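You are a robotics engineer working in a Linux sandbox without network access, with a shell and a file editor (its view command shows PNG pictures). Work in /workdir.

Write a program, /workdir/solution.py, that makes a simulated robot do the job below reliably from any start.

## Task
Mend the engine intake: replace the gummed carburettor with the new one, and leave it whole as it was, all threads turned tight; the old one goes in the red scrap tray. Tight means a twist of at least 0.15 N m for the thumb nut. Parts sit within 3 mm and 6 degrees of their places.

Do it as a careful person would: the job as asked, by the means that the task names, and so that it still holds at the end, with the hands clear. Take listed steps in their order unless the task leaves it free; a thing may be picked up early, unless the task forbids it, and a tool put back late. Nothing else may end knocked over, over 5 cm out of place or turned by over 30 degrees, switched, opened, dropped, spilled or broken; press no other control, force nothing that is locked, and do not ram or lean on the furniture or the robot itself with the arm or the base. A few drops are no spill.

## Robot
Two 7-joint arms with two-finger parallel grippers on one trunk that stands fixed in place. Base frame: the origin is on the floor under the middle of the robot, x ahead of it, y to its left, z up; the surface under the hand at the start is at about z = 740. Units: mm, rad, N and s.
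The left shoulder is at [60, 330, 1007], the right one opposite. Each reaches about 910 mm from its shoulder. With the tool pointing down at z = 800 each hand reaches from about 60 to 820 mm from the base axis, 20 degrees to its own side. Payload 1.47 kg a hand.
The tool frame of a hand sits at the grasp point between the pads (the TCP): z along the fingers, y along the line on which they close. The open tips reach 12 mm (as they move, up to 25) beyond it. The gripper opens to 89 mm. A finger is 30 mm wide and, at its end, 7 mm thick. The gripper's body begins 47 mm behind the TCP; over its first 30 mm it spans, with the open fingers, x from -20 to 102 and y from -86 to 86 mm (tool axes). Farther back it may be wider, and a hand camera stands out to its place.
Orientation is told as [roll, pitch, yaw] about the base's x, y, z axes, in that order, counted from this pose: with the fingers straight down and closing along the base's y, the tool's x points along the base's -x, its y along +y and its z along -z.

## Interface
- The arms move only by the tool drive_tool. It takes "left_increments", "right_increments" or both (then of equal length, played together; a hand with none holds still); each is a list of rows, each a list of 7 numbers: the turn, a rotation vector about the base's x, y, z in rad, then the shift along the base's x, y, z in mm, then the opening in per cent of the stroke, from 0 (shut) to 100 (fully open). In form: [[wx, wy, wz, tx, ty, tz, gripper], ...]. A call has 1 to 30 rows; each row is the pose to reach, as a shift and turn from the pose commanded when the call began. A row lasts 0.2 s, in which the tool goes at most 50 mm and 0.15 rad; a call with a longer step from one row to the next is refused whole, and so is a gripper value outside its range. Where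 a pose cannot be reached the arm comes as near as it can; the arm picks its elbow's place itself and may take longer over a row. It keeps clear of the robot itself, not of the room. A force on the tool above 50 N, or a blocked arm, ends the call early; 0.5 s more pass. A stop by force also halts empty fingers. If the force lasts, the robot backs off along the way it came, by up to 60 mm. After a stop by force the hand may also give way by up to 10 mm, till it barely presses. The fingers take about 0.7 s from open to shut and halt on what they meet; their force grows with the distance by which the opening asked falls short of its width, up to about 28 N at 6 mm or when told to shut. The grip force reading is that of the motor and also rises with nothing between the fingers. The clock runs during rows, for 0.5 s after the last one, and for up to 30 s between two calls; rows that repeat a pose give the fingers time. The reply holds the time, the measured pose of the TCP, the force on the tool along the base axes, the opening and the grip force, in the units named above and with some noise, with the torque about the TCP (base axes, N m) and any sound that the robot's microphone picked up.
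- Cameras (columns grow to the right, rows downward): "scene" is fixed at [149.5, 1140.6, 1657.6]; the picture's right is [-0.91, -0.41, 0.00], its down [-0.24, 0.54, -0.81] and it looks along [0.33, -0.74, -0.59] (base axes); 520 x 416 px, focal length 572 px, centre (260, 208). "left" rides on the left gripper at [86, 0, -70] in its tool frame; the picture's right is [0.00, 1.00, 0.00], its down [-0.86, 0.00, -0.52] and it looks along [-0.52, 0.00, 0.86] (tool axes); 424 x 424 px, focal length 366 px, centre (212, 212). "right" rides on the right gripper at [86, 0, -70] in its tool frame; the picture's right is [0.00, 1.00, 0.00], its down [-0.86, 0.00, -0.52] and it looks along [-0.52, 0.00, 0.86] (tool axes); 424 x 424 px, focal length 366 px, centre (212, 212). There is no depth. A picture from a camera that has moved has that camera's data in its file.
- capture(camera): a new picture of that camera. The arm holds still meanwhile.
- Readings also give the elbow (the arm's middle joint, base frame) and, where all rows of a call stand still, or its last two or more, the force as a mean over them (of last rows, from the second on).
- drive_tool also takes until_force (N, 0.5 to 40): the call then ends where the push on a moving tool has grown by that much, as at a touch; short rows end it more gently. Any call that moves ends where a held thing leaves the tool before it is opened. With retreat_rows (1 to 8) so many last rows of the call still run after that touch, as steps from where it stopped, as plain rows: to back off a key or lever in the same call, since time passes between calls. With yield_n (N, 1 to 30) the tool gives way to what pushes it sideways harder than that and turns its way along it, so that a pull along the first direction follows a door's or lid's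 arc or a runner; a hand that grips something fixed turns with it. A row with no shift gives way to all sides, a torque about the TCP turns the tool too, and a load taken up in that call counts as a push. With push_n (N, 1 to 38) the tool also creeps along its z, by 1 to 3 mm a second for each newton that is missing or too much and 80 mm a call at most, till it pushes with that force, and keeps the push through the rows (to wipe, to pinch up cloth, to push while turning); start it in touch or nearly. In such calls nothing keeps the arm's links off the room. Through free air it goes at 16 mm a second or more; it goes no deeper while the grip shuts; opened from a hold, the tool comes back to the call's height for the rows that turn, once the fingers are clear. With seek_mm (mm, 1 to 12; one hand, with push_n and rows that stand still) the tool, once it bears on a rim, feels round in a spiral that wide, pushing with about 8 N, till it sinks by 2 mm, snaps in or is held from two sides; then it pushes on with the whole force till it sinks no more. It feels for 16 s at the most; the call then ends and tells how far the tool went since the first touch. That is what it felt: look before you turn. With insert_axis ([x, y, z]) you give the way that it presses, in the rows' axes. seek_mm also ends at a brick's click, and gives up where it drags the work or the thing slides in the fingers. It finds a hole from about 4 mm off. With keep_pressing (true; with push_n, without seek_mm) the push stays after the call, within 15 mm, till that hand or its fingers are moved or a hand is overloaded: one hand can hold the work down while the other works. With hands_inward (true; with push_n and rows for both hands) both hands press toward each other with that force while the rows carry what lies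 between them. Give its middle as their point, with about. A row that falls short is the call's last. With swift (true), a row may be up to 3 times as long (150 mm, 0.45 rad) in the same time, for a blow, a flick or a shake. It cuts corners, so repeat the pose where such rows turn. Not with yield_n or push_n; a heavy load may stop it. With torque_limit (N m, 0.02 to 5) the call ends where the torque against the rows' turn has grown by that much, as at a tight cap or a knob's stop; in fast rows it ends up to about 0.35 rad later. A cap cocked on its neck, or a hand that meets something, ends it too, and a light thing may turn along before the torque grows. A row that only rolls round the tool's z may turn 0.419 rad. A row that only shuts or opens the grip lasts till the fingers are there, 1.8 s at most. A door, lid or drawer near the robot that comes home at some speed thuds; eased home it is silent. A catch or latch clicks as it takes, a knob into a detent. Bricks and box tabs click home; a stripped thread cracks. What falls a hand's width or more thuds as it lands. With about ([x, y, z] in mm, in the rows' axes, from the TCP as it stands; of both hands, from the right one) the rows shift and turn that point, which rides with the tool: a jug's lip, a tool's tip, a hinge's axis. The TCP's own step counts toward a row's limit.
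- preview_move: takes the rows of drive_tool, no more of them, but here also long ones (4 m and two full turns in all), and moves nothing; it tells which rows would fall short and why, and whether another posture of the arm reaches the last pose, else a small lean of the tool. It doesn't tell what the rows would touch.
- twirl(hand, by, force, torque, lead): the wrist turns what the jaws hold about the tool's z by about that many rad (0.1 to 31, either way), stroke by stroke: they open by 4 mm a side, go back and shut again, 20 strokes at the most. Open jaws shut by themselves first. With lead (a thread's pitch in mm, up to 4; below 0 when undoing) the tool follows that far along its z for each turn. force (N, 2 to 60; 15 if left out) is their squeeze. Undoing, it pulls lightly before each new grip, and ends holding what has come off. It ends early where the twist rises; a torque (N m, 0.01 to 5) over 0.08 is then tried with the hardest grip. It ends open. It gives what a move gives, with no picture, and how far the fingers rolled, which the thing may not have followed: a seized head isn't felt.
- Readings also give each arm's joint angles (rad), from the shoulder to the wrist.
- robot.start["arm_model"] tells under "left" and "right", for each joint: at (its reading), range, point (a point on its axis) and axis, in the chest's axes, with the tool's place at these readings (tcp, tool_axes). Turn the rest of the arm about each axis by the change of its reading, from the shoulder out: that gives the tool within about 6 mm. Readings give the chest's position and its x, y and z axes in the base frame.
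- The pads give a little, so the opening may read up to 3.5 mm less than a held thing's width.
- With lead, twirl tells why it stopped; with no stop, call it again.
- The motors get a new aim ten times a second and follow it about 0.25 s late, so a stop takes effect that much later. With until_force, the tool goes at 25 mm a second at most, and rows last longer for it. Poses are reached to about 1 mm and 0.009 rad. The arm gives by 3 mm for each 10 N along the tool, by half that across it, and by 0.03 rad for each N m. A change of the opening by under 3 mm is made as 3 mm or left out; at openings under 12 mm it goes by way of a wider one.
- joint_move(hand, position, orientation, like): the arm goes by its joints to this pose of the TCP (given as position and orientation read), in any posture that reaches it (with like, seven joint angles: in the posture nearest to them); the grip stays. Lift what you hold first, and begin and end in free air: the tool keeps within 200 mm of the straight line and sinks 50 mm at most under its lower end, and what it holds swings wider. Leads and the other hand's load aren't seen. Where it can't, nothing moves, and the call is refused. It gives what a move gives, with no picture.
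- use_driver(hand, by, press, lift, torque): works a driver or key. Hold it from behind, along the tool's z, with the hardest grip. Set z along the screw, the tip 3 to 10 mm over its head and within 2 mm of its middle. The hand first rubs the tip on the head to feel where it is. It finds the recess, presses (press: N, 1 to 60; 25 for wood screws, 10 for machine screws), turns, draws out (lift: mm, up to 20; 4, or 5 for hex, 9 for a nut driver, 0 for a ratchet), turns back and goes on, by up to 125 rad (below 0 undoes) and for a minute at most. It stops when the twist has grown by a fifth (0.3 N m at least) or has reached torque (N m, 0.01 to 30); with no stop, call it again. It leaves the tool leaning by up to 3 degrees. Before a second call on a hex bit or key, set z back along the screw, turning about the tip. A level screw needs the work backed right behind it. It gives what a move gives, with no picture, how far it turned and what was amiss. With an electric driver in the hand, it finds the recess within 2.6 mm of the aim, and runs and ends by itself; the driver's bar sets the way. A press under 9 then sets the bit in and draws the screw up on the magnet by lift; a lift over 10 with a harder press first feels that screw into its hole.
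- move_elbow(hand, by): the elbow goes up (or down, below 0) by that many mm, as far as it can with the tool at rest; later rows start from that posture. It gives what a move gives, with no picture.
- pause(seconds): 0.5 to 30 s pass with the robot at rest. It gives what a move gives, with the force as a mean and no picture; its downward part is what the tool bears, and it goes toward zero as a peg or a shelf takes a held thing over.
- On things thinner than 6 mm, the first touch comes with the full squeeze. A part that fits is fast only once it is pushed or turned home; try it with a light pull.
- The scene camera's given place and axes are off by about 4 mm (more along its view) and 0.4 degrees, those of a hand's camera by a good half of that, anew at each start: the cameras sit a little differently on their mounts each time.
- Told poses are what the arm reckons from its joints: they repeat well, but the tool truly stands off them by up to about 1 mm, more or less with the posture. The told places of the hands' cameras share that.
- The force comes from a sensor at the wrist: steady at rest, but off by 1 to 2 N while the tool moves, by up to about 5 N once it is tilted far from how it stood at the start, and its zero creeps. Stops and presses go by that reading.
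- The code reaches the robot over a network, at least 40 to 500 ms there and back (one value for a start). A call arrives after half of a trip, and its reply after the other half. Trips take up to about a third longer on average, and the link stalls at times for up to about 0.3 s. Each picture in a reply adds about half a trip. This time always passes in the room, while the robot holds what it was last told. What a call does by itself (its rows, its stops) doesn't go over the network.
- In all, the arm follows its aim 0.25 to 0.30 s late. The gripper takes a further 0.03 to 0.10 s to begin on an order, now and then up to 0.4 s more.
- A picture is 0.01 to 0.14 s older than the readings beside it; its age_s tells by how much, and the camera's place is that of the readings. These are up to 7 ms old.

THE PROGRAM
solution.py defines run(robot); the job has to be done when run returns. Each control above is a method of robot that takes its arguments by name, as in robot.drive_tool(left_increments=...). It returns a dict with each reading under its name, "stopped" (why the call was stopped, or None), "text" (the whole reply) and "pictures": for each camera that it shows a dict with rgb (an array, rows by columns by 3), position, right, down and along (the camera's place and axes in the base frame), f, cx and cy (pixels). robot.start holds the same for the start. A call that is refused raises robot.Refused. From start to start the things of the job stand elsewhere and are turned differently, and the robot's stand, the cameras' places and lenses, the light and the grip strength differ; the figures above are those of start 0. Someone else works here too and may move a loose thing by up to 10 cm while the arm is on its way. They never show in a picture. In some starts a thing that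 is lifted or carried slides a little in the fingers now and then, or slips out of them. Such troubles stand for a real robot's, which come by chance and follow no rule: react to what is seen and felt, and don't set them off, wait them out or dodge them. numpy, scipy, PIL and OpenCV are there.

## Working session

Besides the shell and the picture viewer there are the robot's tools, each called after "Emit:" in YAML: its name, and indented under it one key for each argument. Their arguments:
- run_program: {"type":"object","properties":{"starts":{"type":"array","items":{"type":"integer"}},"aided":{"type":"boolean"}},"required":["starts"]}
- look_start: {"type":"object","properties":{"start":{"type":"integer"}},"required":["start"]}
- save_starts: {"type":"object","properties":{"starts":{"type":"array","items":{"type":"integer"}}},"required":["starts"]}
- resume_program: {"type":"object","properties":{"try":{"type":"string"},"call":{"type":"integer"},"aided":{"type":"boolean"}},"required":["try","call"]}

Start 0 reads:
time_s: 0.0
left_position: [320.3, 225.5, 1160.6]
left_orientation: [0.002, 0.0, 0.0]
left_force: [0.0, 0.0, 0.0]
left_wrist_torque: [0.0, 0.0, 0.0]
left_grip_width: 88.9
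left_grasp_force: 0.0
left_joint angles: [1.173, -0.71, -0.442, 2.002, -0.291, 1.792, -2.377]
left_elbow: [21.0, 482.1, 1259.9]
right_position: [462.4, -18.8, 1107.0]
right_orientation: [0.0, 0.0, -0.002]
right_force: [0.0, 0.0, 0.0]
right_wrist_torque: [0.0, 0.0, 0.0]
right_grip_width: 88.9
right_grasp_force: 0.0
right_joint angles: [0.452, 0.122, 0.229, 1.496, -0.028, 1.527, -2.463]
right_elbow: [132.9, -282.0, 1292.0]
chest position: [-0.2, 0.1, 1007.0]
chest axes: [[1.0, -0.0002, 0.0], [0.0002, 1.0, 0.0], [0.0, 0.0, 1.0]]
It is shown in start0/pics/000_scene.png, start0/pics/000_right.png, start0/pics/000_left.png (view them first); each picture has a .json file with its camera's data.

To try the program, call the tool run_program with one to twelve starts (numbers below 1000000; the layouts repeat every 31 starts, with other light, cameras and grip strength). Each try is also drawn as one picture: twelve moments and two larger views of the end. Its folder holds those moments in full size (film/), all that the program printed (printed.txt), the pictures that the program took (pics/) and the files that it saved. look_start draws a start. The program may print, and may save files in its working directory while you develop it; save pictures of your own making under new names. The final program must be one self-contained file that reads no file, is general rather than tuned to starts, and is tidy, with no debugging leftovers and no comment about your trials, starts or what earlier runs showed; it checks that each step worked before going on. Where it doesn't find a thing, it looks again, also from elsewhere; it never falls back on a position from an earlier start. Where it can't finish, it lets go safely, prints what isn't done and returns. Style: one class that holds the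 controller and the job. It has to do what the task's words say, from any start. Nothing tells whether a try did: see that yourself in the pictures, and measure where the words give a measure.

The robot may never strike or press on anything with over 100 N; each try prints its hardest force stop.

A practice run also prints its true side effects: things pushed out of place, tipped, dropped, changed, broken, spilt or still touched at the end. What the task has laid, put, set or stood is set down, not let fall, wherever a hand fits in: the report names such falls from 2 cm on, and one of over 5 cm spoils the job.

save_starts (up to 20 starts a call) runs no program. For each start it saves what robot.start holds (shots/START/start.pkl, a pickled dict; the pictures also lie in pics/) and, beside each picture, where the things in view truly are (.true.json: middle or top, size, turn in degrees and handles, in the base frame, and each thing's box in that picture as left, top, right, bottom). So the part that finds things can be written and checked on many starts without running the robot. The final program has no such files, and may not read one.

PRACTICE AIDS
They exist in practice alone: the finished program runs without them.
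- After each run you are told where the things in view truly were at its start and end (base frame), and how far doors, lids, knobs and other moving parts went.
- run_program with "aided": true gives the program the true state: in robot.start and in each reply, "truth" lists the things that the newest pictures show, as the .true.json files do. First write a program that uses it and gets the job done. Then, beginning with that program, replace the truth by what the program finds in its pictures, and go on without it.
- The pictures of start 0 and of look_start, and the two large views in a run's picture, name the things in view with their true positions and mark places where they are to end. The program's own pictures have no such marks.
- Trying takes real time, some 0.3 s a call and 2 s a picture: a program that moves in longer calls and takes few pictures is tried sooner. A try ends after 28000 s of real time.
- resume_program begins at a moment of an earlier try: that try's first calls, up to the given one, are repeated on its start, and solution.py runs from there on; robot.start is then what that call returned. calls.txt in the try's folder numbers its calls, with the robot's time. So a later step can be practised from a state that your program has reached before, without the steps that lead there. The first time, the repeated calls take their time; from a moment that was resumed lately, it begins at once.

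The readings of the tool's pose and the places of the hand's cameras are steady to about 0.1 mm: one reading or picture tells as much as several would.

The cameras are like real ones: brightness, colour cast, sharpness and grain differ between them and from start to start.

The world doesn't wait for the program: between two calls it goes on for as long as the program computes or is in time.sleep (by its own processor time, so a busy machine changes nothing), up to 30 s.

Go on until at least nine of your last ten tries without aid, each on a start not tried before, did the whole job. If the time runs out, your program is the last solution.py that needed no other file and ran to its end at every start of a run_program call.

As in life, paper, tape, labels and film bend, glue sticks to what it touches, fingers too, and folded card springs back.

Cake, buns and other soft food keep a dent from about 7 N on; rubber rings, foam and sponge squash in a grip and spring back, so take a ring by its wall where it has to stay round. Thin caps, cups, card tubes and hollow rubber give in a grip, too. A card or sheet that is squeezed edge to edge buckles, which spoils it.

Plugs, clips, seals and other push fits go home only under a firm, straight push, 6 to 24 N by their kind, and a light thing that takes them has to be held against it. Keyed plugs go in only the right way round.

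```bash
cd /workdir; ls -laR . | head -50; cat start0/pics/*.json; nproc; free -g; python3 -V; pip list 2>/dev/null
```

```text
.:
total 16
drwxr-xr-x  4 agent agent 4096 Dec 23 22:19 .
drwxr-xr-x 22 root  root  4096 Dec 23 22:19 ..
drwxr-xr-x  2 agent agent 4096 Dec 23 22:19 pics
drwxr-xr-x  3 agent agent 4096 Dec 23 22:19 start0

./pics:
total 8
drwxr-xr-x 2 agent agent 4096 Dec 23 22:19 .
drwxr-xr-x 4 agent agent 4096 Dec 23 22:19 ..

./start0:
total 12
drwxr-xr-x 3 agent agent 4096 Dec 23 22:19 .
drwxr-xr-x 4 agent agent 4096 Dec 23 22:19 ..
drwxr-xr-x 2 agent agent 4096 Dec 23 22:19 pics

./start0/pics:
total 808
drwxr-xr-x 2 agent agent   4096 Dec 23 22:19 .
drwxr-xr-x 3 agent agent   4096 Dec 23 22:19 ..
-rw-r--r-- 1 agent agent    191 Jan  1  1970 000_left.json
-rw-r--r-- 1 agent agent 243712 Jan  1  1970 000_left.png
-rw-r--r-- 1 agent agent    193 Jan  1  1970 000_right.json
-rw-r--r-- 1 agent agent 232691 Jan  1  1970 000_right.png
-rw-r--r-- 1 agent agent    197 Jan  1  1970 000_scene.json
-rw-r--r-- 1 agent agent 326344 Jan  1  1970 000_scene.png
{"position": [234.8, 226.0, 1230.2], "right": [0.0002, 1.0, -0.0003], "down": [0.8557, 0.0, 0.5176], "along": [0.5176, -0.0004, -0.8557], "f": 366.2, "cx": 212.0, "cy": 212.0, "age_s": 0.107}{"position": [375.5, -19.1, 1176.7], "right": [0.0004, 1.0, -0.0026], "down": [0.8555, 0.001, 0.5178], "along": [0.5178, -0.0024, -0.8555], "f": 366.2, "cx": 212.0, "cy": 212.0, "age_s": 0.111}{"position": [149.5, 1140.6, 1657.6], "right": [-0.9142, -0.4053, 0.0], "down": [-0.2394, 0.5399, -0.807], "along": [0.3271, -0.7377, -0.5906], "f": 571.5, "cx": 260.0, "cy": 208.0, "age_s": 0.114}2
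               total        used        free      shared  buff/cache   available
Mem:               3           0           3           0           0           3
Swap:              0           0           0
Python 3.13.15
```

View /workdir/start0/pics/000_scene.png

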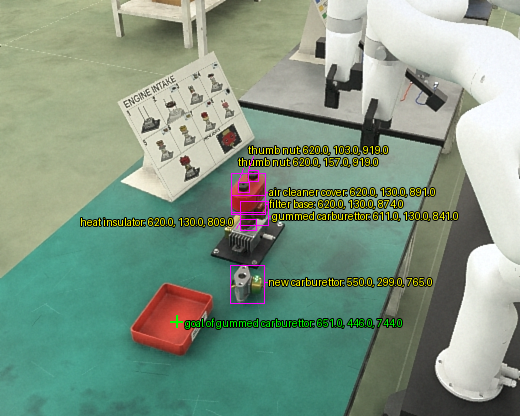

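View /workdir/start0/pics/000_right.png

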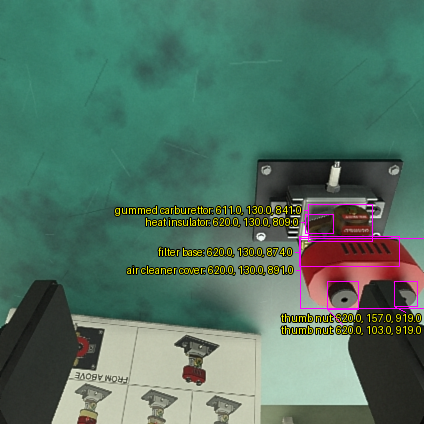

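View /workdir/start0/pics/000_left.png

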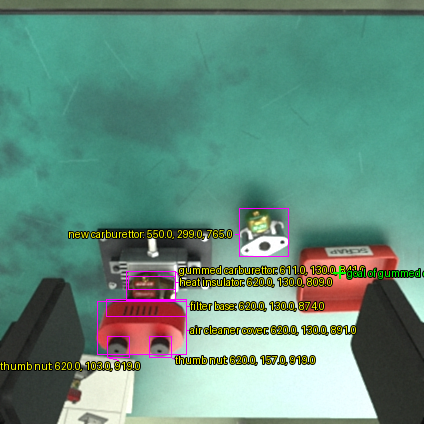

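Emit:
save_starts:
  starts: [0,1,2,3,4,5,6,7,8,9,10,11,12,13,14,15,16,17,18,19]

```text
shots/0: start.pkl, pics/000_scene.true.json, pics/000_right.true.json, pics/000_left.true.json
shots/1: start.pkl, pics/000_scene.true.json, pics/000_right.true.json, pics/000_left.true.json
shots/2: start.pkl, pics/000_scene.true.json, pics/000_right.true.json, pics/000_left.true.json
shots/3: start.pkl, pics/000_scene.true.json, pics/000_right.true.json, pics/000_left.true.json
shots/4: start.pkl, pics/000_scene.true.json, pics/000_right.true.json, pics/000_left.true.json
shots/5: start.pkl, pics/000_scene.true.json, pics/000_right.true.json, pics/000_left.true.json
shots/6: start.pkl, pics/000_scene.true.json, pics/000_right.true.json, pics/000_left.true.json
shots/7: start.pkl, pics/000_scene.true.json, pics/000_right.true.json, pics/000_left.true.json
shots/8: start.pkl, pics/000_scene.true.json, pics/000_right.true.json, pics/000_left.true.json
shots/9: start.pkl, pics/000_scene.true.json, pics/000_right.true.json, pics/000_left.true.json
shots/10: start.pkl, pics/000_scene.true.json, pics/000_right.true.json, pics/000_left.true.json
shots/11: start.pkl, pics/000_scene.true.json, pics/000_right.true.json, pics/000_left.true.json
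shots/12: start.pkl, pics/000_scene.true.json, pics/000_right.true.json, pics/000_left.true.json
shots/13: start.pkl, pics/000_scene.true.json, pics/000_right.true.json, pics/000_left.true.json
shots/14: start.pkl, pics/000_scene.true.json, pics/000_right.true.json, pics/000_left.true.json
shots/15: start.pkl, pics/000_scene.true.json, pics/000_right.true.json, pics/000_left.true.json
shots/16: start.pkl, pics/000_scene.true.json, pics/000_right.true.json, pics/000_left.true.json
shots/17: start.pkl, pics/000_scene.true.json, pics/000_right.true.json, pics/000_left.true.json
shots/18: start.pkl, pics/000_scene.true.json, pics/000_right.true.json, pics/000_left.true.json
shots/19: start.pkl, pics/000_scene.true.json, pics/000_right.true.json, pics/000_left.true.json
```

Emit:
look_start:
  start: 1

```text
time_s: 0.0
left_position: [379.0, 97.7, 1205.8]
left_orientation: [0.0, 0.0, 0.0]
left_force: [0.0, 0.0, 0.0]
left_wrist_torque: [0.0, 0.0, 0.0]
left_grip_width: 88.7
left_grasp_force: 0.1
left_joint angles: [0.745, -0.178, -0.098, 1.536, -0.017, 1.782, -2.498]
left_elbow: [62.9, 333.9, 1304.9]
right_position: [331.1, -207.5, 1212.9]
right_orientation: [0.0, 0.0, 0.0]
right_force: [0.0, 0.0, 0.0]
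right_wrist_torque: [0.0, 0.0, 0.0]
right_grip_width: 88.7
right_grasp_force: 0.0
right_joint angles: [1.216, -0.567, -0.456, 1.756, -0.251, 1.895, -2.4]
right_elbow: [41.1, -448.0, 1279.1]
chest position: [0.1, 0.1, 1007.0]
chest axes: [[1.0, -0.0002, 0.0], [0.0002, 1.0, 0.0], [0.0, 0.0, 1.0]]
pictures: runs/002_start1/pics/000_scene.png, runs/002_start1/pics/000_right.png, runs/002_start1/pics/000_left.png
```

```bash
cd /workdir; ls -R shots/0; cat shots/0/pics/000_scene.true.json; echo; python3 -c "
import pickle
d=pickle.load(open('shots/0/start.pkl','rb'))
for k,v in d.items():
    if k=='pictures':
        for c,p in v.items(): print(c,{a:(b if a!='rgb' else b.shape) for a,b in p.items()})
    else: print(k,repr(v))
"; python3 -c "import cv2,scipy,numpy,PIL;print(cv2.__version__,scipy.__version__,numpy.__version__,PIL.__version__)"; python3 -c "import matplotlib"; which gcc g++ cc
```

```text
shots/0:
pics
start.pkl

shots/0/pics:
000_left.json
000_left.png
000_left.true.json
000_right.json
000_right.png
000_right.true.json
000_scene.json
000_scene.png
000_scene.true.json
{"time_s": 0.0, "things": [{"name": "heat insulator", "centre": [620.0, 130.0, 809.0], "size": [72.0, 36.0, 14.0], "yaw": -90.0, "tilt": 0, "foot_top_z": [802.0, 816.0], "box": [240, 219, 256, 230]}, {"name": "new carburettor", "centre": [550.0, 299.0, 765.0], "size": [72.0, 68.0, 50.0], "yaw": -73.0, "tilt": 0, "foot_top_z": [740.0, 790.0], "box": [230, 265, 264, 303]}, {"name": "filter base", "centre": [620.0, 130.0, 874.0], "size": [113.0, 59.0, 17.0], "yaw": -90.0, "tilt": 0, "foot_top_z": [866.0, 883.0], "box": [231, 195, 265, 214]}, {"name": "air cleaner cover", "centre": [620.0, 130.0, 891.0], "size": [113.0, 59.0, 38.0], "yaw": -90.0, "tilt": 0, "foot_top_z": [871.0, 910.0], "box": [231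, 173, 265, 212]}, {"name": "thumb nut", "centre": [620.0, 157.0, 919.0], "size": [25.0, 25.0, 18.0], "yaw": -90.0, "tilt": 0, "foot_top_z": [910.0, 928.0], "box": [238, 182, 249, 192]}, {"name": "thumb nut", "centre": [620.0, 103.0, 919.0], "size": [25.0, 25.0, 18.0], "yaw": -90.0, "tilt": 0, "foot_top_z": [910.0, 928.0], "box": [248, 170, 258, 181]}, {"name": "gummed carburettor", "centre": [611.0, 130.0, 841.0], "size": [72.0, 68.0, 50.0], "yaw": -90.0, "tilt": 0, "foot_top_z": [816.0, 866.0], "box": [240, 201, 268, 225]}, {"name": "red scrap tray", "top": [651.0, 446.0, 744.0], "size": [138.0, 108.0], "yaw": -87.0}]}
stopped None
text 'time_s: 0.0\nleft_position: [320.3, 225.5, 1160.6]\nleft_orientation: [0.002, 0.0, 0.0]\nleft_force: [0.0, 0.0, 0.0]\nleft_wrist_torque: [0.0, 0.0, 0.0]\nleft_grip_width: 88.9\nleft_grasp_force: 0.0\nleft_joint angles: [1.173, -0.71, -0.442, 2.002, -0.291, 1.792, -2.377]\nleft_elbow: [21.0, 482.1, 1259.9]\nright_position: [462.4, -18.8, 1107.0]\nright_orientation: [0.0, 0.0, -0.002]\nright_force: [0.0, 0.0, 0.0]\nright_wrist_torque: [0.0, 0.0, 0.0]\nright_grip_width: 88.9\nright_grasp_force: 0.0\nright_joint angles: [0.452, 0.122, 0.229, 1.496, -0.028, 1.527, -2.463]\nright_elbow: [132.9, -282.0, 1292.0]\nchest position: [-0.2, 0.1, 1007.0]\nchest axes: [[1.0, -0.0002, 0.0], [0.0002, 1.0, 0.0], [0.0, 0.0, 1.0]]'
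time_s 0.0
left_position [320.3, 225.5, 1160.6]
left_orientation [0.002, 0.0, 0.0]
left_force [0.0, 0.0, 0.0]
left_wrist_torque [0.0, 0.0, 0.0]
left_grip_width 88.9
left_grasp_force 0.0
left_joint angles [1.173, -0.71, -0.442, 2.002, -0.291, 1.792, -2.377]
left_elbow [21.0, 482.1, 1259.9]
right_position [462.4, -18.8, 1107.0]
right_orientation [0.0, 0.0, -0.002]
right_force [0.0, 0.0, 0.0]
right_wrist_torque [0.0, 0.0, 0.0]
right_grip_width 88.9
right_grasp_force 0.0
right_joint angles [0.452, 0.122, 0.229, 1.496, -0.028, 1.527, -2.463]
right_elbow [132.9, -282.0, 1292.0]
chest position [-0.2, 0.1, 1007.0]
chest axes [[1.0, -0.0002, 0.0], [0.0002, 1.0, 0.0], [0.0, 0.0, 1.0]]
scene {'position': array([ 149.5, 1140.6, 1657.6]), 'right': array([-0.9142, -0.4053,  0.    ]), 'down': array([-0.2394,  0.5399, -0.807 ]), 'along': array([ 0.3271, -0.7377, -0.5906]), 'f': 571.5, 'cx': 260.0, 'cy': 208.0, 'age_s': 0.114, 'rgb': (416, 520, 3)}
right {'position': array([ 375.5,  -19.1, 1176.7]), 'right': array([ 4.0e-04,  1.0e+00, -2.6e-03]), 'down': array([0.8555, 0.001 , 0.5178]), 'along': array([ 0.5178, -0.0024, -0.8555]), 'f': 366.2, 'cx': 212.0, 'cy': 212.0, 'age_s': 0.111, 'rgb': (424, 424, 3)}
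left {'position': array([ 234.8,  226. , 1230.2]), 'right': array([ 2.e-04,  1.e+00, -3.e-04]), 'down': array([0.8557, 0.    , 0.5176]), 'along': array([ 5.176e-01, -4.000e-04, -8.557e-01]), 'f': 366.2, 'cx': 212.0, 'cy': 212.0, 'age_s': 0.107, 'rgb': (424, 424, 3)}
arm_model {'left': {'at': [1.17373, -0.71087, -0.44157, 2.00242, -0.2913, 1.79228, -2.37731], 'range': [[-3.05433, 3.05433], [-2.02458, 2.05949], [-3.05433, 3.05433], [-0.05236, 3.15905], [-3.05433, 3.05433], [-1.65806, 3.10669], [-3.05433, 3.05433]], 'point': [[60.0, 330.0, 0.0], [60.0, 330.0, 0.0], [-13.9, 506.3, 222.0], [20.7, 481.8, 253.0], [265.4, 277.7, 400.4], [265.4, 277.7, 400.4], [320.3, 225.3, 303.3]], 'axis': [[0.0, 0.0, -1.0], [0.9222, 0.3867, 0.0], [0.2524, -0.6018, -0.7578], [0.7085, 0.6483, -0.2788], [-0.7041, 0.6755, -0.2188], [0.6921, 0.7218, 0.0014], [-0.0003, -0.0017, 1.0]], 'slides': [False, False, False, False, False, False, False], 'tcp': [320.4, 225.5, 153.5], 'tool_axes': [[-1.0, 0.0, -0.0003], [0.0, 1.0, 0.0017], [0.0003, 0.0017, -1.0]]}, 'right': {'at': [0.45117, 0.12217, 0.22777, 1.49645, -0.0281, 1.52629, -2.46231], 'range': [[-3.05433, 3.05433], [-2.02458, 2.05949], [-3.05433, 3.05433], [-0.05236, 3.15905], [-3.05433, 3.05433], [-1.65806, 3.10669], [-3.05433, 3.05433]], 'point': [[60.0, -330.0, 0.0], [60.0, -330.0, 0.0], [92.1, -314.4, 290.8], [132.6, -281.6, 284.6], [403.0, -66.3, 346.7], [403.0, -66.3, 346.7], [462.2, -18.7, 249.7]], 'axis': [[0.0, 0.0, 1.0], [-0.4361, 0.8999, 0.0], [0.1096, 0.0531, 0.9926], [-0.6265, 0.7789, 0.0275], [0.7776, 0.6271, -0.0447], [-0.6278, 0.7784, -0.0005], [0.0002, -0.0005, -1.0]], 'slides': [False, False, False, False, False, False, False], 'tcp': [462.2, -18.8, 99.9], 'tool_axes': [[-1.0, 0.0007, -0.0002], [0.0007, 1.0, -0.0005], [0.0002, -0.0005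, -1.0]]}}
4.12.0 1.16.1 2.3.5 12.3.0Traceback (most recent call last):
  File "<string>", line 1, in <module>
    import matplotlib
ModuleNotFoundError: No module named 'matplotlib'
which: no gcc in (/usr/local/sbin:/usr/local/bin:/usr/sbin:/usr/bin:/sbin:/bin)
which: no g++ in (/usr/local/sbin:/usr/local/bin:/usr/sbin:/usr/bin:/sbin:/bin)
which: no cc in (/usr/local/sbin:/usr/local/bin:/usr/sbin:/usr/bin:/sbin:/bin)
```

Emit:
save_starts:
  starts: [20,21,22,23,24,25,26,27,28,29,30]

```text
shots/20: start.pkl, pics/000_scene.true.json, pics/000_right.true.json, pics/000_left.true.json
shots/21: start.pkl, pics/000_scene.true.json, pics/000_right.true.json, pics/000_left.true.json
shots/22: start.pkl, pics/000_scene.true.json, pics/000_right.true.json, pics/000_left.true.json
shots/23: start.pkl, pics/000_scene.true.json, pics/000_right.true.json, pics/000_left.true.json
shots/24: start.pkl, pics/000_scene.true.json, pics/000_right.true.json, pics/000_left.true.json
shots/25: start.pkl, pics/000_scene.true.json, pics/000_right.true.json, pics/000_left.true.json
shots/26: start.pkl, pics/000_scene.true.json, pics/000_right.true.json, pics/000_left.true.json
shots/27: start.pkl, pics/000_scene.true.json, pics/000_right.true.json, pics/000_left.true.json
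shots/28: start.pkl, pics/000_scene.true.json, pics/000_right.true.json, pics/000_left.true.json
shots/29: start.pkl, pics/000_scene.true.json, pics/000_right.true.json, pics/000_left.true.json
shots/30: start.pkl, pics/000_scene.true.json, pics/000_right.true.json, pics/000_left.true.json
```

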